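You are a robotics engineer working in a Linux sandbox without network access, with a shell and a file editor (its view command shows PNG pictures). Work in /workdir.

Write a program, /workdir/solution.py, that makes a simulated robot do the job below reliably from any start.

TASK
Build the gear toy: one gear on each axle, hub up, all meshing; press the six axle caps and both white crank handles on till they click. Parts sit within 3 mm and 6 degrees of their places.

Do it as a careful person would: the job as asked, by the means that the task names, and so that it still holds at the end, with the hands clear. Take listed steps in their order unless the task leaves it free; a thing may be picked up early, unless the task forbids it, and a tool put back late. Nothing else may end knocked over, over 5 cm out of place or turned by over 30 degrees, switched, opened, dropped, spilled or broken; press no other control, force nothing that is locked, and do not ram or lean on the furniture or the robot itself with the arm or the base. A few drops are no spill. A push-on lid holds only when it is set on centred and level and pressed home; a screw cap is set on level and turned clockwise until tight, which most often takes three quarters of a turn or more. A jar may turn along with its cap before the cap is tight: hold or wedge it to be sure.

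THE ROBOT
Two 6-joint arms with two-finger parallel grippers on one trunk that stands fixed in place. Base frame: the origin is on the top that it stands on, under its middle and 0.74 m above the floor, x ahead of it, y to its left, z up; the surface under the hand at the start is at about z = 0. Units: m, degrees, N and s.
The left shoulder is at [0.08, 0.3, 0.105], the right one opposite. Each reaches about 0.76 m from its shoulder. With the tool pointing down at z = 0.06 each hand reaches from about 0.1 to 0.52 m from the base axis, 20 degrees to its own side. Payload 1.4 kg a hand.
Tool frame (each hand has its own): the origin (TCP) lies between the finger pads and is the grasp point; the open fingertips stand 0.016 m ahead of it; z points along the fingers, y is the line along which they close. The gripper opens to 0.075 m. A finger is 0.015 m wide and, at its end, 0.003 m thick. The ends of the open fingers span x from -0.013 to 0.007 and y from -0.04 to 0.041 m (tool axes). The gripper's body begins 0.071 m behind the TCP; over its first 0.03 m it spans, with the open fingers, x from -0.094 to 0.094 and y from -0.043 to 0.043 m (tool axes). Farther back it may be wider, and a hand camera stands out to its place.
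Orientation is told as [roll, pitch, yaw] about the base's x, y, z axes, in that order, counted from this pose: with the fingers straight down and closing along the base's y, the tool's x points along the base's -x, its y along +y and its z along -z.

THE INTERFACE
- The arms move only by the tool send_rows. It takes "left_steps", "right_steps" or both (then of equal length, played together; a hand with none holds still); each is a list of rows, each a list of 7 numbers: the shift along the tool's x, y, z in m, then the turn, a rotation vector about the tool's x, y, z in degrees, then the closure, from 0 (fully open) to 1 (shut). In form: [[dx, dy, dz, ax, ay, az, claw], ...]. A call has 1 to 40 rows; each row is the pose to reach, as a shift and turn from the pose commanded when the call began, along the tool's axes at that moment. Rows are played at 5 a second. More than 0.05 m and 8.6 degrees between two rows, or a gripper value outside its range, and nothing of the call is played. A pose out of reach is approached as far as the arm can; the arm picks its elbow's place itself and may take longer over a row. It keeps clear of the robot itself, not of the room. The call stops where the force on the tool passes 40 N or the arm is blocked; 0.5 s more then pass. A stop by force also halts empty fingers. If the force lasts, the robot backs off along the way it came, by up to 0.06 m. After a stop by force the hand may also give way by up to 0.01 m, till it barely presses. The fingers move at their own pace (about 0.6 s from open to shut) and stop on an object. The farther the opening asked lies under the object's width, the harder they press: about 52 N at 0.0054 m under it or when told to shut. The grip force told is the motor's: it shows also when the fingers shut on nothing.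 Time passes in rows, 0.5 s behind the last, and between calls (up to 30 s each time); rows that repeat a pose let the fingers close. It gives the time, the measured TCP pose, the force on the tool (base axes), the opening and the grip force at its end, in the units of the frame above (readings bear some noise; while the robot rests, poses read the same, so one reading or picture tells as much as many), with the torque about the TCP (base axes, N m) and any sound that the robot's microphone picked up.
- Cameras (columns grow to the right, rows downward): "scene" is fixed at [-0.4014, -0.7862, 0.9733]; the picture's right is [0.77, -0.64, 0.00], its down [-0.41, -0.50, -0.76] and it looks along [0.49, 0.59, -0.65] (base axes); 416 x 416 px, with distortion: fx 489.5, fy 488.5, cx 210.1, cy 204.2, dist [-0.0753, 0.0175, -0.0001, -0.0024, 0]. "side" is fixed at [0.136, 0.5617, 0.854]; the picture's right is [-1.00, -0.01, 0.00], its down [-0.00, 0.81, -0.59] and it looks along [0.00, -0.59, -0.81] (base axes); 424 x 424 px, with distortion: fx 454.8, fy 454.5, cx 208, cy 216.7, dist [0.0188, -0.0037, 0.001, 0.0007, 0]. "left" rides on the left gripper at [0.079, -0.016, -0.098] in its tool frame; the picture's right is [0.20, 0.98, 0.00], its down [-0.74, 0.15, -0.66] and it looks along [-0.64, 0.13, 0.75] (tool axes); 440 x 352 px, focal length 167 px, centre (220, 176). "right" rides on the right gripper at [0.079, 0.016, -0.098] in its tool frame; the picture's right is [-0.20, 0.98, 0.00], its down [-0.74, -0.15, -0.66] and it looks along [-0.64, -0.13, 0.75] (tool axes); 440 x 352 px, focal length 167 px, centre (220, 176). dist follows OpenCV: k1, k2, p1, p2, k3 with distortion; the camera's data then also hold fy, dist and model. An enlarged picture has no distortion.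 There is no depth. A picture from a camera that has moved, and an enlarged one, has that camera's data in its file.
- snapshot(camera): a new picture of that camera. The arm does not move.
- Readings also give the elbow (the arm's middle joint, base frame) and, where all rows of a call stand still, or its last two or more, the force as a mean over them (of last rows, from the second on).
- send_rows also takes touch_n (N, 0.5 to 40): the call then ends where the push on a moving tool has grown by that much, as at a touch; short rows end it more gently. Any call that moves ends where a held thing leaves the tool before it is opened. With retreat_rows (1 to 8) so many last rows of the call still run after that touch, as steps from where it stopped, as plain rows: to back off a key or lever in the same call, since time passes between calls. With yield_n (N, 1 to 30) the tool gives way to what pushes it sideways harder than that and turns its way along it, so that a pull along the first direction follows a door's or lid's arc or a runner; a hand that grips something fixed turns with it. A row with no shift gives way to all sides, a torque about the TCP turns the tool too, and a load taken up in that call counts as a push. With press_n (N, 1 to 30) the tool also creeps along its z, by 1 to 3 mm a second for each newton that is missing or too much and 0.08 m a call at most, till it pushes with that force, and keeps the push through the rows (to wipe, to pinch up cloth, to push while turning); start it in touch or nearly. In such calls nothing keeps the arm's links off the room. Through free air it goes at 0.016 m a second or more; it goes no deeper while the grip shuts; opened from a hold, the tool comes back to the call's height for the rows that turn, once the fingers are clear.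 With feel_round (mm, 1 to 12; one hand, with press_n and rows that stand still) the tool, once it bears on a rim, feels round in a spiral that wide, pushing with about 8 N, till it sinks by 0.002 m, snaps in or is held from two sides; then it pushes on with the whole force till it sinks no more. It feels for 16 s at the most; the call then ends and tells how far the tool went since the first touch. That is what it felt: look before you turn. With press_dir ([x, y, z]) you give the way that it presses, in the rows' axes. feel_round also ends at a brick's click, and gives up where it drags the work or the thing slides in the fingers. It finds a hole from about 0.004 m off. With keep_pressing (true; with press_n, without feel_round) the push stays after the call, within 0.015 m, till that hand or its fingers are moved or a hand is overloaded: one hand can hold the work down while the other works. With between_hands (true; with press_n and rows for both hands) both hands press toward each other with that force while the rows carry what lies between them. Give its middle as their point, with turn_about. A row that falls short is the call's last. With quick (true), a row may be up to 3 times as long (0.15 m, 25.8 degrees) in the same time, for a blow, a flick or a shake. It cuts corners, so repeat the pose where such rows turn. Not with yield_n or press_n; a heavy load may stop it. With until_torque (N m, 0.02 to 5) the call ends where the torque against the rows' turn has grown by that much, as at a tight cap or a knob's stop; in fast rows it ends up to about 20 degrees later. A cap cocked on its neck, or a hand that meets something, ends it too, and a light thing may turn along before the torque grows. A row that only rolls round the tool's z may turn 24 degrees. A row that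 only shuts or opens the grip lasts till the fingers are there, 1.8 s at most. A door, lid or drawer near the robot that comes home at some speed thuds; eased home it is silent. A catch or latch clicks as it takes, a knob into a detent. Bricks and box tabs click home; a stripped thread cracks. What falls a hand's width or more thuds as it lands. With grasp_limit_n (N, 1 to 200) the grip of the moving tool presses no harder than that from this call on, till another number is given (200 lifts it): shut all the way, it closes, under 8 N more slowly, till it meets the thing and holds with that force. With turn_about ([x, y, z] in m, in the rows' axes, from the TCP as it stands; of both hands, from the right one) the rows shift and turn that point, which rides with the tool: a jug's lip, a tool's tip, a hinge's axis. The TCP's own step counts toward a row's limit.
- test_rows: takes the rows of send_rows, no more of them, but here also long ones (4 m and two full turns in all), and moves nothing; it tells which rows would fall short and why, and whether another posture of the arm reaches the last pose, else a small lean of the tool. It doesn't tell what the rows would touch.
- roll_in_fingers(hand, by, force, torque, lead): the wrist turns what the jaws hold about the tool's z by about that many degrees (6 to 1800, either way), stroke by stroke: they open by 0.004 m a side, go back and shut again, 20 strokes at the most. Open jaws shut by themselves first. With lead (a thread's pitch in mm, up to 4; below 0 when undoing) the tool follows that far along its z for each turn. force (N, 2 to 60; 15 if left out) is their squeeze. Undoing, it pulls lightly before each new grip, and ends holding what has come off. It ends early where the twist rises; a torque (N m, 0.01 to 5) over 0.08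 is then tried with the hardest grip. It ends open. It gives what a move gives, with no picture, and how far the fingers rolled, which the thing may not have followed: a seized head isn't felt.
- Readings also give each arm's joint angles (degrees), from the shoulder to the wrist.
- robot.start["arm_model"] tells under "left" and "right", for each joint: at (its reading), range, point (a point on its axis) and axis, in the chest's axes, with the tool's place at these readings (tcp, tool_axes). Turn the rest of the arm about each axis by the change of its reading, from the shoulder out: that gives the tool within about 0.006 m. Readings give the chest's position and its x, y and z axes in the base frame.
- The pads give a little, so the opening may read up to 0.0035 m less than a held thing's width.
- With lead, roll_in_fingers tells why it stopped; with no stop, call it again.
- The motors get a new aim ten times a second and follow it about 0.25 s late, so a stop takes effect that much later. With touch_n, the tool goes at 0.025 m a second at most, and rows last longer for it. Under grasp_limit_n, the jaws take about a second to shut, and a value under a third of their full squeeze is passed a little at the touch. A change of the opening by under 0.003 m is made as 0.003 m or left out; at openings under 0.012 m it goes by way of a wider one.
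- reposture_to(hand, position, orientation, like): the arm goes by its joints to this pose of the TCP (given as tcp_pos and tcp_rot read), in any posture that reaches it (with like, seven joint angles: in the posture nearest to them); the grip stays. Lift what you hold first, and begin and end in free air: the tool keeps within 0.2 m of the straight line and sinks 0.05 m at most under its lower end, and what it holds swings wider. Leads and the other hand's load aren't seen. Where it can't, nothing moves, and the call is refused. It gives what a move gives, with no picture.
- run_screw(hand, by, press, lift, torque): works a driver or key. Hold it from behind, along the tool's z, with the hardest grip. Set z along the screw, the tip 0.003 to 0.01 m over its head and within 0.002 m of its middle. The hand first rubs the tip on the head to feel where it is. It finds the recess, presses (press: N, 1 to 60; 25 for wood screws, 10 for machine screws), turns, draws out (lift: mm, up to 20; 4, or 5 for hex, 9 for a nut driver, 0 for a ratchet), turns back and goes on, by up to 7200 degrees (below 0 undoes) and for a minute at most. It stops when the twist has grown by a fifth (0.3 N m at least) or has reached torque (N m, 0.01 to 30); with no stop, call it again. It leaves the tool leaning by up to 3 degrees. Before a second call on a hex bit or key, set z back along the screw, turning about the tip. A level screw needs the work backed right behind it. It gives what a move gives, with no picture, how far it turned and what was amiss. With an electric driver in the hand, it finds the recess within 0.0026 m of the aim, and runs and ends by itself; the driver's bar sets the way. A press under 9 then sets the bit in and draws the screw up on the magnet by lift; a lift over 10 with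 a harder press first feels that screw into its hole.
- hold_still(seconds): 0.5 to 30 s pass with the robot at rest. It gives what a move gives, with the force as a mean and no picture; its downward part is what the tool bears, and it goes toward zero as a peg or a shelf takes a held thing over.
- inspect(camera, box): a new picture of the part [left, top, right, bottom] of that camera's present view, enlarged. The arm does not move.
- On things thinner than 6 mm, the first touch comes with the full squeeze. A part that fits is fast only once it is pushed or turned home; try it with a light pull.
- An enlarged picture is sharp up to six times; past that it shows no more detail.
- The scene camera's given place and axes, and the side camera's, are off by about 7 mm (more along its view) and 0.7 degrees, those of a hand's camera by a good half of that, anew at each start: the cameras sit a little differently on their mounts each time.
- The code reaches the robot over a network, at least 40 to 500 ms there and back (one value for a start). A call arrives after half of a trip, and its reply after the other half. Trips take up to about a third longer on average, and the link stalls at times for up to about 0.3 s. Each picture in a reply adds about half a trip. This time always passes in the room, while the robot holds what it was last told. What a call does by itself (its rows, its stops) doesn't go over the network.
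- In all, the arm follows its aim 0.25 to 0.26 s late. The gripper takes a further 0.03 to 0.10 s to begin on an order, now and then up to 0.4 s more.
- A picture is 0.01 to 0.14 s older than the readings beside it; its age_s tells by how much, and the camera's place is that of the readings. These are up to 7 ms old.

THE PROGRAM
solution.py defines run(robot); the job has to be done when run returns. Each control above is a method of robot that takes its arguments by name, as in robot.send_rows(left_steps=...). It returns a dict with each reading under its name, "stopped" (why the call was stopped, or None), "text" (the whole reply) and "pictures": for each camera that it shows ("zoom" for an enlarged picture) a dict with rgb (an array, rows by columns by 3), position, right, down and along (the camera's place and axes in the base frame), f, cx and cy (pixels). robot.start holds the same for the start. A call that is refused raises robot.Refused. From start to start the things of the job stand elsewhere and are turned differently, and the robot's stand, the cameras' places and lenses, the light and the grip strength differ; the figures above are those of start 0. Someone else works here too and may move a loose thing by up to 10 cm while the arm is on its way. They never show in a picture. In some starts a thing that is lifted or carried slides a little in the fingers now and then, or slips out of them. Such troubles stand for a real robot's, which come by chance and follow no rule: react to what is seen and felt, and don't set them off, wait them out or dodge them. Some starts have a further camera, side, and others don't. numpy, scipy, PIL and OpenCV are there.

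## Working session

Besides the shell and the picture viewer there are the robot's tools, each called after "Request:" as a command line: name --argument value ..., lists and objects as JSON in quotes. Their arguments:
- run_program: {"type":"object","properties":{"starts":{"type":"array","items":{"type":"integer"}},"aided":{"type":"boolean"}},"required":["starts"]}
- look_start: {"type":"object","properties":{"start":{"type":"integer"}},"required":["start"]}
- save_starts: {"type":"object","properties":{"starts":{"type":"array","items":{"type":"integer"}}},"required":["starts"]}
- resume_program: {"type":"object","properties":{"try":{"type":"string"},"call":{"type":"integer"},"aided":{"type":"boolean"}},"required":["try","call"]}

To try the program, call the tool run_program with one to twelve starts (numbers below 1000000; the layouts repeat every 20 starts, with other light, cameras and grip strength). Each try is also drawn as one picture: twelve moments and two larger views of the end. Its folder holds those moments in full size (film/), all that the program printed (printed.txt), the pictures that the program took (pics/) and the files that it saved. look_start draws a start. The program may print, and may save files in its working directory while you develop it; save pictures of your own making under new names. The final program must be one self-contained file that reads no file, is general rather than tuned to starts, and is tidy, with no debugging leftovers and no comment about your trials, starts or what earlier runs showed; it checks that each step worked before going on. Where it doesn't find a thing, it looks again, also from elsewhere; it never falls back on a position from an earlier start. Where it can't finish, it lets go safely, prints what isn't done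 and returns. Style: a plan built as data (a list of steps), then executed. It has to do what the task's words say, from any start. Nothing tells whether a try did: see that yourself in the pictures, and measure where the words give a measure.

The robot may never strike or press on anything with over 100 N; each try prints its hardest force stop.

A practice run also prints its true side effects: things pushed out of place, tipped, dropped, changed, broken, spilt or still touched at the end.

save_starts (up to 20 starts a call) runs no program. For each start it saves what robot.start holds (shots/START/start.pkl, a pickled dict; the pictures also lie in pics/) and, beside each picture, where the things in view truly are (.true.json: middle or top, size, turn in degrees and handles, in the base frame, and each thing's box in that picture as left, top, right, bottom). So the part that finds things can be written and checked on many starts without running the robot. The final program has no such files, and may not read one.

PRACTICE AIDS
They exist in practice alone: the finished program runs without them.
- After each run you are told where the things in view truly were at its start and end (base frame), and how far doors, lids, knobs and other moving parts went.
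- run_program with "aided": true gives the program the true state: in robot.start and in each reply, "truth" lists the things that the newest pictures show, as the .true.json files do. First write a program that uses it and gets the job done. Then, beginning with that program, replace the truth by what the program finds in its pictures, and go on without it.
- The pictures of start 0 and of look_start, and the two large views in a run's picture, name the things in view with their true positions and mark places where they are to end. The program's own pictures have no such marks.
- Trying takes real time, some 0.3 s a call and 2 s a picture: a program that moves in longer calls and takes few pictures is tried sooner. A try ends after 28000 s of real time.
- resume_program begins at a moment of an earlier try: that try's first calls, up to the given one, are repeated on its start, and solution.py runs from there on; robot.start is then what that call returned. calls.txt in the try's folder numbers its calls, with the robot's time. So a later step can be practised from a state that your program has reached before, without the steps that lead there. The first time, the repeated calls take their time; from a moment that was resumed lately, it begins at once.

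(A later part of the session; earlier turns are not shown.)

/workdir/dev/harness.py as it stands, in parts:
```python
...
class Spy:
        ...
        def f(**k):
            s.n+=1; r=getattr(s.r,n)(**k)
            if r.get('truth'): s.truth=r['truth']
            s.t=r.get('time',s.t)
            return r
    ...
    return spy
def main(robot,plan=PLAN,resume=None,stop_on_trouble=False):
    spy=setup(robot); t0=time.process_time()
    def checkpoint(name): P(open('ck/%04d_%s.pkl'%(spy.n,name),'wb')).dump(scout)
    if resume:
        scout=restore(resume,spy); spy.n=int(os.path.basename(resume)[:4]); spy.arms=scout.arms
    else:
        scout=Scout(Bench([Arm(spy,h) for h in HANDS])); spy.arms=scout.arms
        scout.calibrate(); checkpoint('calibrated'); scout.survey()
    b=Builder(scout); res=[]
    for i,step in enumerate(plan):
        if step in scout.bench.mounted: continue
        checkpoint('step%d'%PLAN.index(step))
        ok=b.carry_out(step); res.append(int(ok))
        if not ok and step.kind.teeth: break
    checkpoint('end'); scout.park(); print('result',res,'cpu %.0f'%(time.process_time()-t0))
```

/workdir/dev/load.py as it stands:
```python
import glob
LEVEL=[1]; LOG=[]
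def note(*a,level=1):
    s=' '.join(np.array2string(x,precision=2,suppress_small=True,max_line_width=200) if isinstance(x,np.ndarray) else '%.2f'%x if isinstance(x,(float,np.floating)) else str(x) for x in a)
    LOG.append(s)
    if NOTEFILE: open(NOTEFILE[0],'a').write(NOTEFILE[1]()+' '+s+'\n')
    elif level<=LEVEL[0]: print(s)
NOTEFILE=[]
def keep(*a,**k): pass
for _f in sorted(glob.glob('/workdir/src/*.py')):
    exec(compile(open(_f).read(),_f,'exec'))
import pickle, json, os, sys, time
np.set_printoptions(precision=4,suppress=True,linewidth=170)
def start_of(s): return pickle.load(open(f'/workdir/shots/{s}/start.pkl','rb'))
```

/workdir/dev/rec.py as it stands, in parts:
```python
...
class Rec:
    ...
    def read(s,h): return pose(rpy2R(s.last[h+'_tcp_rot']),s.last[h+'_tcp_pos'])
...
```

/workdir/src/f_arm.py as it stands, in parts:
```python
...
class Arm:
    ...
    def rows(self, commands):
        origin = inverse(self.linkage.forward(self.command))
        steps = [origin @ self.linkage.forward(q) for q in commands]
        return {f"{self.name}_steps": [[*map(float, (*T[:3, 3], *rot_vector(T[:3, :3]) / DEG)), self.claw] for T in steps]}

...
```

Request:
run_program --starts '[6,7]' --aided true

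```text
start 6: the program crashed; ended at 8 s after 11 calls; force stops 0; side effects: none; picture: runs/009_start6/film.png
truly, at the start (base frame, m): gear toy base middle [0.39, 0.01, 0.037], turned -90.0 degrees; toy gear middle [0.469, -0.282, 0.022], turned -127.0 degrees; toy gear middle [0.524, 0.147, 0.022], turned 98.0 degrees; toy gear middle [0.515, -0.166, 0.022], turned -120.0 degrees; toy gear middle [0.425, 0.339, 0.022], turned 86.0 degrees; toy gear middle [0.282, -0.295, 0.022], turned -162.0 degrees; toy gear middle [0.33, 0.324, 0.022], turned -82.0 degrees; axle cap middle [0.217, 0.117, 0.016], turned 10.0 degrees; axle cap middle [0.217, 0.244, 0.016], turned 156.0 degrees; axle cap middle [0.222, -0.156, 0.016], turned 70.0 degrees; axle cap middle [0.159, -0.003, 0.007], turned -102.0 degrees; axle cap middle [0.203, 0.032, 0.007], turned -120.0 degrees; axle cap middle [0.157, -0.12, 0.007], turned 101.0 degrees; crank handle middle [0.566, -0.063, 0.007], turned 154.0 degrees; crank handle middle [0.508, 0.045, 0.016], turned 70.0 degrees; blue t-shirt middle [0.364, -0.533, 0.032], its own corners (two of the hem, then the upper outer ends) [[0.359, -0.454, 0.001], [0.369, -0.526, 0.001], [0.266, -0.583, 0.001], [0.441, -0.478, 0.001]], the middle of its top edge [0.342, -0.617, 0.005], 20% lying open
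truly, at the end (base frame, m): gear toy base middle [0.39, 0.01, 0.037], turned -90.0 degrees; toy gear middle [0.469, -0.282, 0.022], turned -127.0 degrees; toy gear middle [0.524, 0.147, 0.022], turned 98.0 degrees; toy gear middle [0.515, -0.166, 0.022], turned -120.0 degrees; toy gear middle [0.425, 0.339, 0.022], turned 86.0 degrees; toy gear middle [0.282, -0.295, 0.022], turned -162.0 degrees; toy gear middle [0.33, 0.324, 0.022], turned -82.0 degrees; axle cap middle [0.217, 0.117, 0.016], turned 10.0 degrees; axle cap middle [0.217, 0.244, 0.016], turned 156.0 degrees; axle cap middle [0.222, -0.156, 0.016], turned 70.0 degrees; axle cap middle [0.159, -0.003, 0.007], turned -102.0 degrees; axle cap middle [0.203, 0.032, 0.007], turned -120.0 degrees; axle cap middle [0.157, -0.12, 0.007], turned 101.0 degrees; crank handle middle [0.566, -0.063, 0.007], turned 154.0 degrees; crank handle middle [0.508, 0.045, 0.016], turned 70.0 degrees; folded red t-shirt middle [0.33, 0.535, 0.031], turned -89.0 degrees
Traceback (most recent call last):
  File "solution.py", line 3, in run
    def run(robot): main(robot,PLAN[:2])
                    ~~~~^^^^^^^^^^^^^^^^
  File "/workdir/dev/harness.py", line 40, in main
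    scout.calibrate(); checkpoint('calibrated'); scout.survey()
    ~~~~~~~~~~~~~~~^^
  File "/workdir/src/j_scout.py", line 119, in calibrate
    sightings += self.sightings_of_base(arm)
                 ~~~~~~~~~~~~~~~~~~~~~~^^^^^
  File "/workdir/src/j_scout.py", line 80, in sightings_of_base
    self.locate_base(arm)
    ~~~~~~~~~~~~~~~~^^^^^
  File "/workdir/src/j_scout.py", line 150, in locate_base
    self.travel(arm, arm.joints(arm.aimed(np.array([x, y * arm.side, BOARD_LEVEL]), 24 * DEG, 0, in_sight(distance))))
    ~~~~~~~~~~~^^^^^^^^^^^^^^^^^^^^^^^^^^^^^^^^^^^^^^^^^^^^^^^^^^^^^^^^^^^^^^^^^^^^^^^^^^^^^^^^^^^^^^^^^^^^^^^^^^^^^^^
  File "/workdir/src/j_scout.py", line 52, in travel
    if clear(stations) and arm.allows(arm.through(*stations, goal)):
                           ~~~~~~~~~~^^^^^^^^^^^^^^^^^^^^^^^^^^^^^^
  File "/workdir/src/f_arm.py", line 124, in allows
    return not self.robot.test_rows(**self.rows([commands[k] for k in picks]))[f"{self.name} hand would fall short"]
               ~~~~~~~~~~~~~~~~~~~~~~~~~~~~~~~~~~~~~~~~~~~~~~~~~~~~~~~~~~~~~~~^^^^^^^^^^^^^^^^^^^^^^^^^^^^^^^^^^^^^^
KeyError: 'left hand would fall short'

start 7: the program crashed; ended at 5 s after 11 calls; force stops 0; side effects: none; picture: runs/009_start7/film.png
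truly, at the start (base frame, m): gear toy base middle [0.34, 0.01, 0.037], turned -90.0 degrees; toy gear middle [0.396, -0.288, 0.022], turned 119.0 degrees; toy gear middle [0.275, 0.22, 0.022], turned -40.0 degrees; toy gear middle [0.467, -0.192, 0.022], turned 179.0 degrees; toy gear middle [0.395, 0.367, 0.022], turned -79.0 degrees; toy gear middle [0.283, -0.314, 0.022], turned 7.0 degrees; toy gear middle [0.398, 0.244, 0.022], turned -146.0 degrees; axle cap middle [0.125, 0.066, 0.007], turned 17.0 degrees; axle cap middle [0.196, 0.27, 0.016], turned 72.0 degrees; axle cap middle [0.183, 0.015, 0.016], turned -57.0 degrees; axle cap middle [0.089, -0.049, 0.007], turned 38.0 degrees; axle cap middle [0.221, 0.054, 0.016], turned 95.0 degrees; axle cap middle [0.151, -0.123, 0.007], turned 23.0 degrees; crank handle middle [0.532, 0.203, 0.007], turned 5.0 degrees; crank handle middle [0.497, 0.055, 0.007], turned -14.0 degrees; blue t-shirt middle [0.314, -0.533, 0.032], its own corners (two of the hem, then the upper outer ends) [[0.309, -0.454, 0.001], [0.319, -0.526, 0.001], [0.216, -0.583, 0.001], [0.391, -0.478, 0.001]], the middle of its top edge [0.292, -0.617, 0.005], 20% lying open
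truly, at the end (base frame, m): gear toy base middle [0.34, 0.01, 0.037], turned -90.0 degrees; toy gear middle [0.396, -0.288, 0.022], turned 119.0 degrees; toy gear middle [0.275, 0.22, 0.022], turned -40.0 degrees; toy gear middle [0.467, -0.192, 0.022], turned 179.0 degrees; toy gear middle [0.395, 0.367, 0.022], turned -79.0 degrees; toy gear middle [0.283, -0.314, 0.022], turned 7.0 degrees; toy gear middle [0.398, 0.244, 0.022], turned -146.0 degrees; axle cap middle [0.125, 0.066, 0.007], turned 17.0 degrees; axle cap middle [0.196, 0.27, 0.016], turned 72.0 degrees; axle cap middle [0.183, 0.015, 0.016], turned -57.0 degrees; axle cap middle [0.089, -0.049, 0.007], turned 38.0 degrees; axle cap middle [0.221, 0.054, 0.016], turned 95.0 degrees; axle cap middle [0.151, -0.123, 0.007], turned 23.0 degrees; crank handle middle [0.532, 0.203, 0.007], turned 5.0 degrees; crank handle middle [0.497, 0.055, 0.007], turned -14.0 degrees; blue t-shirt middle [0.314, -0.533, 0.032], its own corners (two of the hem, then the upper outer ends) [[0.309, -0.454, 0.001], [0.319, -0.526, 0.001], [0.216, -0.583, 0.001], [0.391, -0.478, 0.001]], the middle of its top edge [0.292, -0.617, 0.005], 20% lying open
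Traceback (most recent call last):
  File "solution.py", line 3, in run
    def run(robot): main(robot,PLAN[:2])
                    ~~~~^^^^^^^^^^^^^^^^
  File "/workdir/dev/harness.py", line 40, in main
    scout.calibrate(); checkpoint('calibrated'); scout.survey()
    ~~~~~~~~~~~~~~~^^
  File "/workdir/src/j_scout.py", line 119, in calibrate
    sightings += self.sightings_of_base(arm)
                 ~~~~~~~~~~~~~~~~~~~~~~^^^^^
  File "/workdir/src/j_scout.py", line 80, in sightings_of_base
    self.locate_base(arm)
    ~~~~~~~~~~~~~~~~^^^^^
  File "/workdir/src/j_scout.py", line 150, in locate_base
    self.travel(arm, arm.joints(arm.aimed(np.array([x, y * arm.side, BOARD_LEVEL]), 24 * DEG, 0, in_sight(distance))))
    ~~~~~~~~~~~^^^^^^^^^^^^^^^^^^^^^^^^^^^^^^^^^^^^^^^^^^^^^^^^^^^^^^^^^^^^^^^^^^^^^^^^^^^^^^^^^^^^^^^^^^^^^^^^^^^^^^^
  File "/workdir/src/j_scout.py", line 52, in travel
    if clear(stations) and arm.allows(arm.through(*stations, goal)):
                           ~~~~~~~~~~^^^^^^^^^^^^^^^^^^^^^^^^^^^^^^
  File "/workdir/src/f_arm.py", line 124, in allows
    return not self.robot.test_rows(**self.rows([commands[k] for k in picks]))[f"{self.name} hand would fall short"]
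               ~~~~~~~~~~~~~~~~~~~~~~~~~~~~~~~~~~~~~~~~~~~~~~~~~~~~~~~~~~~~~~~^^^^^^^^^^^^^^^^^^^^^^^^^^^^^^^^^^^^^^
KeyError: 'left hand would fall short'
```

```bash
cd /workdir; python - <<'E'
s=open('src/f_arm.py').read()
s=s.replace('''        return not self.robot.test_rows(**self.rows([commands[k] for k in picks]))[f"{self.name} hand would fall short"]''','''        reply = self.robot.test_rows(**self.rows([commands[k] for k in picks]))
        note("  test", reply["text"][:300].replace("\\n", " | "), level=2) if "fall short" in reply["text"] else 0  #dev
        return f"{self.name} hand would fall short" not in reply''')
open('src/f_arm.py','w').write(s)
s=open('dev/harness.py').read()
s=s.replace("def main(robot,plan=PLAN,resume=None,stop_on_trouble=False):","""def main(*a,**k):
    try: main2(*a,**k)
    except Exception as e:
        open('crash.txt','w').write(traceback.format_exc()); print('CRASH',repr(e)[:200],[f'{os.path.basename(f.filename)}:{f.lineno}' for f in traceback.extract_tb(e.__traceback__)[-4:]])
def main2(robot,plan=PLAN,resume=None):""")
open('dev/harness.py','w').write(s)
E
```

```text
(no output)
```

Request:
run_program --starts '[7]' --aided true

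```text
start 7: the program ran to its end; ended at 258 s after 358 calls; force stops 0; side effects: none; picture: runs/010_start7/film.png
truly, at the start (base frame, m): gear toy base middle [0.34, 0.01, 0.037], turned -90.0 degrees; toy gear middle [0.396, -0.288, 0.022], turned 119.0 degrees; toy gear middle [0.275, 0.22, 0.022], turned -40.0 degrees; toy gear middle [0.467, -0.192, 0.022], turned 179.0 degrees; toy gear middle [0.395, 0.367, 0.022], turned -79.0 degrees; toy gear middle [0.283, -0.314, 0.022], turned 7.0 degrees; toy gear middle [0.398, 0.244, 0.022], turned -146.0 degrees; axle cap middle [0.125, 0.066, 0.007], turned 17.0 degrees; axle cap middle [0.196, 0.27, 0.016], turned 72.0 degrees; axle cap middle [0.183, 0.015, 0.016], turned -57.0 degrees; axle cap middle [0.089, -0.049, 0.007], turned 38.0 degrees; axle cap middle [0.221, 0.054, 0.016], turned 95.0 degrees; axle cap middle [0.151, -0.123, 0.007], turned 23.0 degrees; crank handle middle [0.532, 0.203, 0.007], turned 5.0 degrees; crank handle middle [0.497, 0.055, 0.007], turned -14.0 degrees; blue t-shirt middle [0.314, -0.533, 0.032], its own corners (two of the hem, then the upper outer ends) [[0.309, -0.454, 0.001], [0.319, -0.526, 0.001], [0.216, -0.583, 0.001], [0.391, -0.478, 0.001]], the middle of its top edge [0.292, -0.617, 0.005], 20% lying open
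truly, at the end (base frame, m): gear toy base middle [0.34, 0.01, 0.037], turned -90.0 degrees; toy gear middle [0.396, -0.288, 0.022], turned 119.0 degrees; toy gear middle [0.275, 0.22, 0.022], turned -40.0 degrees; toy gear middle [0.467, -0.192, 0.022], turned 179.0 degrees; toy gear middle [0.395, 0.367, 0.022], turned -79.0 degrees; toy gear middle [0.346, -0.064, 0.044], turned 11.0 degrees; toy gear middle [0.324, -0.107, 0.044], turned 141.0 degrees; axle cap middle [0.125, 0.066, 0.007], turned 17.0 degrees; axle cap middle [0.196, 0.27, 0.016], turned 72.0 degrees; axle cap middle [0.183, 0.015, 0.016], turned -57.0 degrees; axle cap middle [0.089, -0.049, 0.007], turned 38.0 degrees; axle cap middle [0.221, 0.054, 0.016], turned 95.0 degrees; axle cap middle [0.151, -0.123, 0.007], turned 23.0 degrees; crank handle middle [0.532, 0.203, 0.007], turned 5.0 degrees; crank handle middle [0.497, 0.055, 0.007], turned -14.0 degrees; blue t-shirt middle [0.314, -0.533, 0.032], its own corners (two of the hem, then the upper outer ends) [[0.309, -0.454, 0.001], [0.319, -0.526, 0.001], [0.216, -0.583, 0.001], [0.391, -0.478, 0.001]], the middle of its top edge [0.292, -0.617, 0.005], 20% lying open
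result [1, 1] cpu 42
```

```bash
cd /workdir; grep -v "sighting\|examine" runs/010_start7/notes.txt | cut -c1-170
```

```text
  13     9 locate base 0.81 257.82 [338.83  -8.17  38.06] -89.12
  40    37 locate base 0.83 262.88 [341.27  12.02  34.13] -91.28
  62    62 calibration [0.59 0.82 1.05 0.31 1.06 0.8  0.65 0.62 1.01 0.44 0.82 0.41] [336.06  12.71  30.55] [ 0.37 -0.08 57.29]
  85    73 found blue gear [ 465.26 -189.41   19.77] [ 0.02 -0.    1.  ]
  90    73 found crank handle [527.26 210.11   4.11] [ 0.1  -0.99  0.03]
  92    73 found crank handle [491.6   57.8    6.36] [0.31 0.95 0.03]
  98    73 found green gear [387.59 373.03  21.46] [0.01 0.   1.  ]
  99    73 found purple gear [391.5  248.85  21.55] [0.01 0.   1.  ]
 120    82 found axle cap [215.55  55.9   17.48] [ 0.01 -0.01  1.  ]
 122    82 found axle cap [119.29  65.5   11.63] [ 0.02 -0.01  1.  ]
 123    82 found axle cap [ 83.96 -47.68  10.11] [0.02 0.01 1.  ]
 125    82 found axle cap [177.9   16.61  17.98] [ 0.01 -0.01  1.  ]
 135    89 found axle cap [ 146.03 -122.07    9.6 ] [0.01 0.   1.  ]
 160    96 found red gear [ 394.55 -287.03   19.26] [0.02 0.   1.  ]
 161    96 found orange gear [ 280.74 -313.64   20.91] [ 0.02 -0.    1.  ]
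 242   124 found axle cap [179.64  11.76   4.49] [ 0.04  0.1  -0.99]
 249   126 found yellow gear [269.28 222.09  21.93] [ 0.02 -0.    1.  ]
 261   133 mat 0.39 [313.18  11.12   6.91] 0.54
 261   133 STEP purple gear at axle 1 left cost 1.26 from [391.5  248.85  21.55] [0.01 0.   1.  ] hold [ 0.26  0.   -0.97] via None
 265   141  take [-10.27   1.03 -24.07] 25.53 27.00 sag 0.50
 268   145   settle [-0.56  0.92 -0.93] [ 0.13 -0.07  0.31 -0.22  0.01 -0.09]
 269   148   settle [-0.9  -0.27 -0.56] [-0.06 -0.25  0.44 -0.29 -0.    0.08]
 270   150   settle [ 0.77 -0.56  1.85] [-0.05  0.06 -0.51  0.45  0.02  0.27]
 271   150  take [-0.56 -3.86 -1.45] 0.27 27.00 sag 0.50
 272   152   settle [-0.51 -1.04 -0.11] [-0.23 -0.01  0.03  0.04  0.05 -0.06]
 273   154   settle [ 0.8  -0.62  0.28] [-0.15  0.14 -0.24  0.08  0.18  0.24]
 274   156   settle [ 0.04 -0.1   0.18] [ 0.02  0.12 -0.2   0.2  -0.08 -0.1 ]
 275   156  take [-0.04 -0.81  0.04] 0.33 27.00 sag 0.50
 276   159  down 0.66 [-0.58 -0.1   0.66]
 277   161  grip 17.50 51.70
 279   163   load 0.66 123.97 17.50 [-0.1  -0.28 -0.04 -0.54 -0.22 -0.55]
 282   168   load 0.80 147.45 17.50 [-0.61  0.64  0.53  0.42 -0.02  0.29]
 284   168   base 0.90 204.30 [ 0.35 -0.62  0.39 -0.07  0.09 -0.08]
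 284   168  line up [ 3.2  -0.16 19.39] [-2.09 -1.46  0.02]
 285   170   settle [ 0.7   1.22 -5.21] [ 0.16  0.75 -0.19  0.19 -0.08 -0.27]
 286   172   settle [-0.25  1.31 -3.45] [ 0.1   0.24  0.32 -0.03 -0.06  0.17]
 287   174   settle [0.8  0.11 0.47] [ 0.08 -0.14  0.16 -0.18 -0.01 -0.08]
 288   176   settle [ 0.36  0.68 -1.38] [ 0.1   0.19 -0.04  0.09 -0.05 -0.01]
 289   176   load 0.79 145.36 17.40 [-0.44 -0.23 -0.39  0.04 -0.06  0.12]
 291   176   base 0.90 200.94 [ 1.63  1.47  1.4   0.12 -0.06  0.45]
 291   176  line up [-1.77 -1.67 -1.72] [-0.09  0.23  0.  ]
 292   178   settle [-1.38 -0.35  0.23] [-0.16 -0.63  1.08 -0.69  0.09  0.4 ]
 293   180   settle [ 0.39 -0.18  0.72] [ 0.09 -0.16  0.14 -0.16 -0.21 -0.21]
 294   182   settle [0.66 0.28 1.17] [ 0.09  0.38 -0.96  0.69 -0.08 -0.23]
 295   184   settle [ 0.73 -0.65 -0.84] [-0.04  0.05  0.12 -0.3   0.17  0.  ]
 296   184   load 0.79 145.98 17.40 [ 0.27 -0.17 -0.03  0.1   0.03  0.21]
 298   184   base 0.90 202.33 [-0.68 -0.31  0.35  0.05 -0.    0.  ]
 298   184  line up [ 1.22 -0.58 -0.91] [-0.16 -0.14  0.  ]
 299   186   settle [ 0.33 -0.13 -0.26] [ 0.01  0.5  -0.86  0.55  0.08  0.21]
 300   186   load 0.79 145.39 17.40 [-0.18 -0.03  0.2   0.06  0.01 -0.  ]
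 302   186   base 0.89 201.00 [ 0.1   0.12 -0.05  0.06  0.08  0.13]
 302   186  line up [ 0.16 -1.09 -0.2 ] [0.   0.12 0.  ]
 303   189   settle [-0.36  0.84 -1.19] [0.01 0.05 0.17 0.05 0.06 0.19]
 304   190   settle [ 0.15 -0.78  1.47] [-0.06  0.42 -1.09  0.65  0.03 -0.11]
 305   192   settle [ 0.02 -0.48 -0.73] [ 0.02  0.29 -0.35  0.16 -0.15 -0.1 ]
 306   194   settle [-0.44 -0.03  0.06] [ 0.01 -0.11  0.19 -0.09 -0.12  0.01]
 307   194   load 0.78 145.03 17.40 [0.02 0.13 0.06 0.02 0.03 0.17]
 309   194   base 0.90 201.99 [ 0.26  0.07 -0.02 -0.02  0.02  0.09]
 309   194  line up [-0.49 -0.61 -0.01] [-0.06  0.08  0.  ]
 310   198  slide 27.80 2.11 [0.03 0.82 2.11] [ 2.3 -4.2  0.7]
 311   200  slide 6.00 0.83 [ 0.95 -0.3   0.83] [ 3.2 -6.4  2. ]
 312   202  slide -1.50 1.03 [ 0.85 -0.09  1.03] [ 3.4 -4.   0.5]
 316   207   gear purple gear 0.63 [-0.41 -0.33 -1.63  0.42  0.51 -0.21]
 316   207 STEP orange gear at axle 2 right cost 0.70 from [ 280.74 -313.64   20.91] [ 0.02 -0.    1.  ] hold [ 0.12  0.05 -0.99] via None
 322   215  take [ -3.06  -1.94 -13.64] 36.49 27.00 sag -0.25
 325   220   settle [-0.47  0.25 -0.32] [-0.01  0.03  0.05  0.04  0.11  0.1 ]
 326   220  take [ 1.3  -0.29 -0.29] 0.45 27.00 sag -0.25
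 327   222  down -0.20 [-1.78 -0.52 -0.2 ]
 328   224  grip 17.40 51.80
 330   226   load 0.73 106.69 17.40 [-0.56 -0.28  0.15  0.19 -0.15  0.13]
 333   230   load 0.64 93.72 17.40 [ 0.24 -0.06  0.3   0.07  0.04 -0.05]
 335   230   base 0.81 405.84 [-2.38 -0.57 -1.54 -0.01  0.28 -0.27]
 336   230   gear purple gear 0.60 [ 0.58  0.33 -0.9  -0.04  0.32  0.17]
 336   230  line up [ 0.88 -0.95 15.01] [ 1.42 -1.74  0.82]
 337   233   settle [-0.86 -0.35  0.1 ] [-0.05 -0.19  0.25 -0.04  0.17 -0.  ]
 338   235   settle [ 0.44 -0.58 -1.09] [ 0.12 -0.02  0.28 -0.27 -0.43  0.03]
 339   237   settle [-0.05  0.54  0.48] [ 0.07  0.23 -0.43  0.34 -0.03 -0.12]
 340   239   settle [-0.31  0.95  0.7 ] [ 0.01 -0.13  0.02 -0.08  0.24 -0.05]
 341   239   load 0.62 89.79 17.40 [ 0.1   0.03 -0.23 -0.04  0.02 -0.26]
 343   239   base 0.81 398.16 [-0.26  0.08  0.02 -0.01  0.08  0.03]
 344   239   gear purple gear 0.61 [ 0.64  0.22 -0.92  0.02  0.36  0.05]
 344   239  line up [-0.97  0.2   1.11] [0.25 0.16 0.32]
 345   242   settle [0.27 0.04 0.82] [ 0.06 -0.13 -0.01 -0.02 -0.15  0.01]
 346   242   load 0.63 91.95 17.40 [-0.12  0.22  0.11 -0.04  0.   -0.03]
 348   242   base 0.81 397.87 [-0.02  0.27  0.02  0.01  0.03  0.06]
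 349   242   gear purple gear 0.61 [ 0.62  0.2  -0.96  0.01  0.39  0.01]
 349   242  line up [-0.52 -0.31  0.75] [0.01 0.04 0.12]
 350   245  slide 27.80 -0.34 [-0.44 -0.01 -0.34] [-0.7  0.5  0.8]
 351   248  slide 6.00 1.07 [0.72 0.48 1.07] [-0.1  0.   1.7]
 352   250  slide -1.50 0.56 [0.93 0.36 0.56] [0.  0.1 2.5]
 356   255   gear orange gear 0.58 [ 1.67 -0.65 -0.01  0.03  0.49  0.05]
```

```bash
cd /workdir; ls; wc -l src/*.py dev/*.py; cat src/a_math.py src/b_kin.py src/c_shapes.py
```

```text
dev
pics
runs
shots
solution.py
src
start0
view
    96 src/a_math.py
    68 src/b_kin.py
   131 src/c_shapes.py
   264 src/d_vision.py
   140 src/e_kit.py
   213 src/f_arm.py
   130 src/g_find.py
   139 src/h_bench.py
   183 src/i_plan.py
   280 src/j_scout.py
   217 src/k_build.py
    38 dev/ba.py
    34 dev/basic.py
    37 dev/collect006.py
    54 dev/exp.py
    36 dev/hand.py
    51 dev/harness.py
    15 dev/kin0.py
    14 dev/load.py
    51 dev/rec.py
    18 dev/t1.py
    29 dev/t10.py
    13 dev/t11.py
    20 dev/t12.py
    26 dev/t13.py
    14 dev/t14.py
    14 dev/t15.py
    14 dev/t16.py
    31 dev/t17.py
    53 dev/t18.py
    11 dev/t19.py
    19 dev/t2.py
    18 dev/t20.py
     7 dev/t21.py
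    16 dev/t22.py
     3 dev/t23.py
    15 dev/t3.py
    12 dev/t4.py
    22 dev/t5.py
    53 dev/t6.py
    30 dev/t7.py
    19 dev/t8.py
    17 dev/t9.py
    31 dev/t_kin.py
    30 dev/vis.py
  2726 total
"""Builds the gear toy: six gears on their axles, then the axle caps, then the crank handles."""
import copy
import functools
import itertools
from dataclasses import dataclass, field

import cv2
import numpy as np
from scipy.optimize import least_squares
from scipy.spatial import ConvexHull

MM = 1e-3
DEG = np.pi / 180
X, Y, Z = np.eye(3)
HANDS = ("left", "right")
TOOL_DOWN = np.diag([-1.0, 1.0, -1.0])


# ---------------------------------------------------------------- rigid motions

def unit(v):
    v = np.asarray(v, float)
    return v / np.maximum(np.linalg.norm(v, axis=-1, keepdims=True), 1e-12)


def rot(vector):
    return cv2.Rodrigues(np.asarray(vector, float).reshape(3, 1))[0]


def rot_vector(R):
    return cv2.Rodrigues(np.ascontiguousarray(R))[0].ravel()


def rot_between(a, b):
    """The smallest rotation that takes the unit vector a to the unit vector b."""
    axis = np.cross(a, b)
    if np.linalg.norm(axis) < 1e-9:
        return np.eye(3) if a @ b > 0 else rot(np.pi * unit(np.cross(a, X if abs(a[0]) < 0.9 else Y)))
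    return rot(unit(axis) * angle_between(a, b))


def angle_between(a, b):
    return np.arctan2(np.linalg.norm(np.cross(a, b)), np.dot(a, b))


def axis_turns(angles):
    """Poses that are turned about z."""
    return np.array([pose(rot(Z * angle)) for angle in angles])


def pose(R=None, p=(0, 0, 0)):
    T = np.eye(4)
    T[:3, :3] = np.eye(3) if R is None else R
    T[:3, 3] = p
    return T


def inverse(T):
    return pose(T[:3, :3].T, -T[:3, :3].T @ T[:3, 3])


def apply(T, points):
    return np.asarray(points) @ T[:3, :3].T + T[:3, 3]


def shifted(T, shift):
    T = np.array(T)
    T[..., :3, 3] += shift
    return T


def turned(T, R, about):
    """T, turned by R about a point."""
    return pose(R @ T[:3, :3], about + R @ (T[:3, 3] - about))


def nudged(T, step):
    """T, shifted by step[:3] and turned about its own origin by step[3:]."""
    return pose(rot(step[3:]) @ T[:3, :3], T[:3, 3] + step[:3])


def difference(A, B):
    """The step for which nudged(B, step) is A."""
    return np.r_[A[:3, 3] - B[:3, 3], rot_vector(A[:3, :3] @ B[:3, :3].T)]


def wrapped(angle, period=2 * np.pi):
    return (angle + period / 2) % period - period / 2


def heading(v):
    return np.arctan2(v[1], v[0])


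def level(angle):
    return np.stack([np.cos(angle), np.sin(angle), np.zeros_like(angle)], -1)


# ---------------------------------------------------------------- arm kinematics

class Linkage:
    """One arm's geometry. All joint angles are zero with the upper arm upright and the tool down."""

    MOVING = (0, 1, 3, 4, 5, 6)
    ZERO = np.array([0, 0, 90, 90, 90, 0]) * DEG
    AXES = np.array([Z, Y, Y, Y, X, Z])
    STRETCHED = -58 * DEG

    def __init__(self, model, chest):
        def listed(key):
            return np.array([model[key][i] for i in self.MOVING], float)

        points, axes = listed("point") + chest, unit(listed("axis"))
        tcp = np.array(model["tcp"]) + chest
        for i, angle in enumerate(self.ZERO - listed("at") * DEG):
            R = rot(axes[i] * angle)
            points[i + 1:] = points[i] + (points[i + 1:] - points[i]) @ R.T
            axes[i + 1:] = axes[i + 1:] @ R.T
            tcp = points[i] + R @ (tcp - points[i])
        signs = np.sign((axes * self.AXES).sum(1))
        self.limits = np.sort((listed("range") * DEG - self.ZERO[:, None]) * signs[:, None], axis=1)
        self.limits[2, 0] = self.STRETCHED
        wrist = np.array([points[5, 0], points[0, 1], points[4, 2]])
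        points[4] = points[5] = wrist
        self.foot = points[0]
        self.links = np.diff(np.vstack([points, tcp]), axis=0) * [1, 0, 1]

    def frames(self, q):
        """The joints' places and axes, and the tool's pose."""
        R, p, places, axes = np.eye(3), self.foot, [], []
        for angle, axis, link in zip(q, self.AXES, self.links):
            places.append(p)
            axes.append(R @ axis)
            R = R @ rot(axis * angle)
            p = p + R @ link
        return np.array(places), np.array(axes), pose(R @ TOOL_DOWN, p)

    def forward(self, q):
        return self.frames(q)[2]

    def jacobian(self, q, point=None):
        places, axes, T = self.frames(q)
        point = T[:3, 3] if point is None else point
        return np.hstack([np.cross(axes, point - places), axes]).T

    def solve(self, T):
        """The joint angles for tool poses, whatever their limits; the arm is stretched toward what lies too far."""
        R = T[..., :3, :3] @ TOOL_DOWN
        x, y, z = np.moveaxis(T[..., :3, 3] - R @ self.links[5] - self.foot, -1, 0)
        swing = np.arctan2(y, x)
        c, s = np.cos(swing)[..., None], np.sin(swing)[..., None]
        ahead, aside = c * R[..., 0, :] + s * R[..., 1, :], c * R[..., 1, :] - s * R[..., 0, :]
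        pitch = np.arctan2(ahead[..., 2], R[..., 2, 2])
        lean, roll = -np.arcsin(np.clip(aside[..., 2], -1, 1)), np.arctan2(aside[..., 0], aside[..., 1])
        riser, upper, fore, neck = self.links[:4, 2] + 1j * self.links[:4, 0]
        target = z + 1j * np.hypot(x, y) - riser - np.exp(1j * pitch) * neck
        bend = np.arccos(np.clip((abs(target) ** 2 - abs(upper) ** 2 - abs(fore) ** 2) / abs(2 * upper * fore), -1, 1))
        elbow = bend - np.angle(fore / upper)
        shoulder = np.angle(target / (upper + fore * np.exp(1j * elbow)))
        return np.stack([swing, shoulder, elbow, pitch - shoulder - elbow, lean, roll], -1)

    def margin(self, q):
        """How far the joints are from their nearest limit."""
        return np.minimum(q - self.limits[:, 0], self.limits[:, 1] - q).min(-1)


# ---------------------------------------------------------------- shapes of the parts

class Shape:
    """The edges that a camera can see of a thing, and the upright cylinders that make it opaque.

    A profile lists (offset, height, crease) in mm from below to above; crease is the weight of
    an edge that shows by shading alone.
    """

    def __init__(self):
        self.rims = np.zeros((0, 15))
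        self.flanks = np.zeros((0, 8))
        self.wires = np.zeros((0, 7))
        self.solids = np.zeros((0, 5))

    def sweep(self, spine, normals, steps, profile, at=(0, 0)):
        """Adds the rims of a profile that is drawn along a level outline."""
        profile = np.array(profile, float)
        along = unit(np.diff(profile[:, :2], axis=0))
        outward = np.c_[normals, np.zeros(len(normals))]
        faces = [outward * rise - Z * run for run, rise in along]
        for k in range(1, len(profile) - 1):
            offset, height, crease = profile[k]
            points = (np.c_[spine + at, np.full(len(spine), height)] + outward * offset) * MM
            convex = along[k - 1, 0] * along[k, 1] - along[k - 1, 1] * along[k, 0] > -1e-6
            extra = np.c_[steps * MM, np.full(len(spine), crease), np.full(len(spine), convex)]
            self.rims = np.vstack([self.rims, np.c_[points, np.cross(Z, outward), faces[k - 1], faces[k], extra]])
        return self

    def lathe(self, profile, at=(0, 0), count=40):
        """Adds a body of revolution."""
        ring = level(np.arange(count) * 2 * np.pi / count)[:, :2]
        for k in range(1, len(profile) - 1):
            steps = np.full(count, 2 * np.pi * profile[k][0] / count)
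            self.sweep(0 * ring, ring, steps, profile[k - 1:k + 2], at)
        for (r0, z0, _), (r1, z1, _) in zip(profile, profile[1:]):
            if z1 > z0:
                length = np.hypot(r1 - r0, z1 - z0)
                pieces = int(round(abs(z1 - z0) + 0.3)) or 1
                for share, side in itertools.product((np.arange(pieces) + 0.5) / pieces, (-1, 1)):
                    sizes = np.array([*at, r0 + share * (r1 - r0), z0 + share * (z1 - z0), length / pieces]) * MM
                    self.flanks = np.vstack([self.flanks, [*sizes, (z1 - z0) / length, (r0 - r1) / length, side]])
                self.solid(min(r0, r1), z0, z1, at)
        return self

    def wire(self, start, end, count):
        """Adds a straight edge that shows from every side."""
        start, run = np.array(start) * MM, np.subtract(end, start) * MM
        for share in (np.arange(count) + 0.5) / count:
            self.wires = np.vstack([self.wires, [*(start + share * run), *unit(run), np.linalg.norm(run) / count]])
        return self

    def solid(self, radius, bottom, top, at=(0, 0)):
        self.solids = np.vstack([self.solids, np.array([*at, radius, bottom, top]) * MM])
        return self

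    def add(self, other, at):
        """Adds another shape, shifted to a point."""
        x, y, z = at
        self.rims = np.vstack([self.rims, other.rims + np.r_[at, np.zeros(12)]])
        self.flanks = np.vstack([self.flanks, other.flanks + [x, y, 0, z, 0, 0, 0, 0]])
        self.solids = np.vstack([self.solids, other.solids + [x, y, 0, z, z]])
        return self

    def contours(self, eye):
        """Points, tangents, lengths and weights of the edges; the weight is 0 where one faces away."""
        points, tangents, below, above = np.split(self.rims[:, :12], 4, axis=1)
        steps, crease, convex = self.rims[:, 12:].T
        sees_below, sees_above = ((eye - points) * below).sum(1) > 0, ((eye - points) * above).sum(1) > 0
        weights = np.where(sees_below & sees_above, crease, (sees_below ^ sees_above) * convex)
        cx, cy, radius, height, lengths, rise, inward, side = self.flanks.T
        dx, dy = eye[0] - cx, eye[1] - cy
        cosine = (radius - inward * (eye[2] - height) / rise) / np.maximum(np.hypot(dx, dy), 1e-9)
        outward = level(np.arctan2(dy, dx) + side * np.arccos(np.clip(cosine, -1, 1)))
        return (np.vstack([points, np.c_[cx, cy, height] + outward * radius[:, None], self.wires[:, :3]]),
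                np.vstack([tangents, Z * rise[:, None] - outward * inward[:, None], self.wires[:, 3:6]]),
                np.r_[steps, lengths, self.wires[:, 6]],
                np.r_[weights, np.abs(cosine) < 0.98, np.ones(len(self.wires))])

    def hides(self, points, eye, grow):
        """Which points (in this shape's frame) lie behind its solids, made larger by grow."""
        cx, cy, radius, bottom, top = (column[None] for column in self.solids.T)
        ray = eye - points
        dx, dy, dz = (ray[:, [i]] for i in range(3))
        px, py, pz = points[:, [0]] - cx, points[:, [1]] - cy, points[:, [2]]
        a, b = np.maximum(dx * dx + dy * dy, 1e-12), px * dx + py * dy
        room = b * b - a * (px * px + py * py - (radius + grow) ** 2)
        half = np.sqrt(np.maximum(room, 0))
        dz = np.where(np.abs(dz) < 1e-9, 1e-9, dz)
        low, high = (bottom + 0.05 * MM - pz) / dz, (top + min(grow, 0) / 4 - pz) / dz
        enter = np.maximum(np.maximum((-b - half) / a, np.minimum(low, high)), 1e-3)
        leave = np.minimum(np.minimum((-b + half) / a, np.maximum(low, high)), 1)
        return ((room > 0) & (enter < leave)).any(1)


class Hulls:
    """Convex bodies that hide what lies behind them."""

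    def __init__(self, bodies):
        self.faces = [ConvexHull(corners).equations for corners in bodies]

    def hides(self, points, eye, grow):
        hidden = np.zeros(len(points), bool)
        for faces in self.faces:
            start, end = points @ faces[:, :3].T + faces[:, 3] - grow, faces[:, :3] @ eye + faces[:, 3] - grow
            crossing = start / np.where(np.abs(start - end) < 1e-9, 1e-9, start - end)
            enter, leave = np.where(start > end, crossing, 0).max(1), np.where(start <= end, crossing, 1).min(1)
            hidden |= np.maximum(enter, 0) < np.minimum(leave, 1)
        return hidden


def closed_outline(corners, step):
    """Evenly spaced points, outward normals and lengths along a counter-clockwise polygon."""
    points, normals, lengths = [], [], []
    for a, b in zip(corners, np.roll(corners, -1, axis=0)):
        pieces = max(1, int(round(np.linalg.norm(b - a) / step)))
        for k in range(pieces):
            points.append(a + (b - a) * (k + 0.5) / pieces)
            normals.append(unit([b[1] - a[1], a[0] - b[0]]))
            lengths.append(np.linalg.norm(b - a) / pieces)
    return np.array(points), np.array(normals), np.array(lengths)


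def rounded_rectangle(length, width, radius):
    corners = []
    for k, signs in enumerate([(1, 1), (-1, 1), (-1, -1), (1, -1)]):
        arc = level((k + np.linspace(0, 1, 9)) * np.pi / 2)[:, :2] * radius
        corners += list(np.array(signs) * [length / 2 - radius, width / 2 - radius] + arc)
    return np.array(corners)
```

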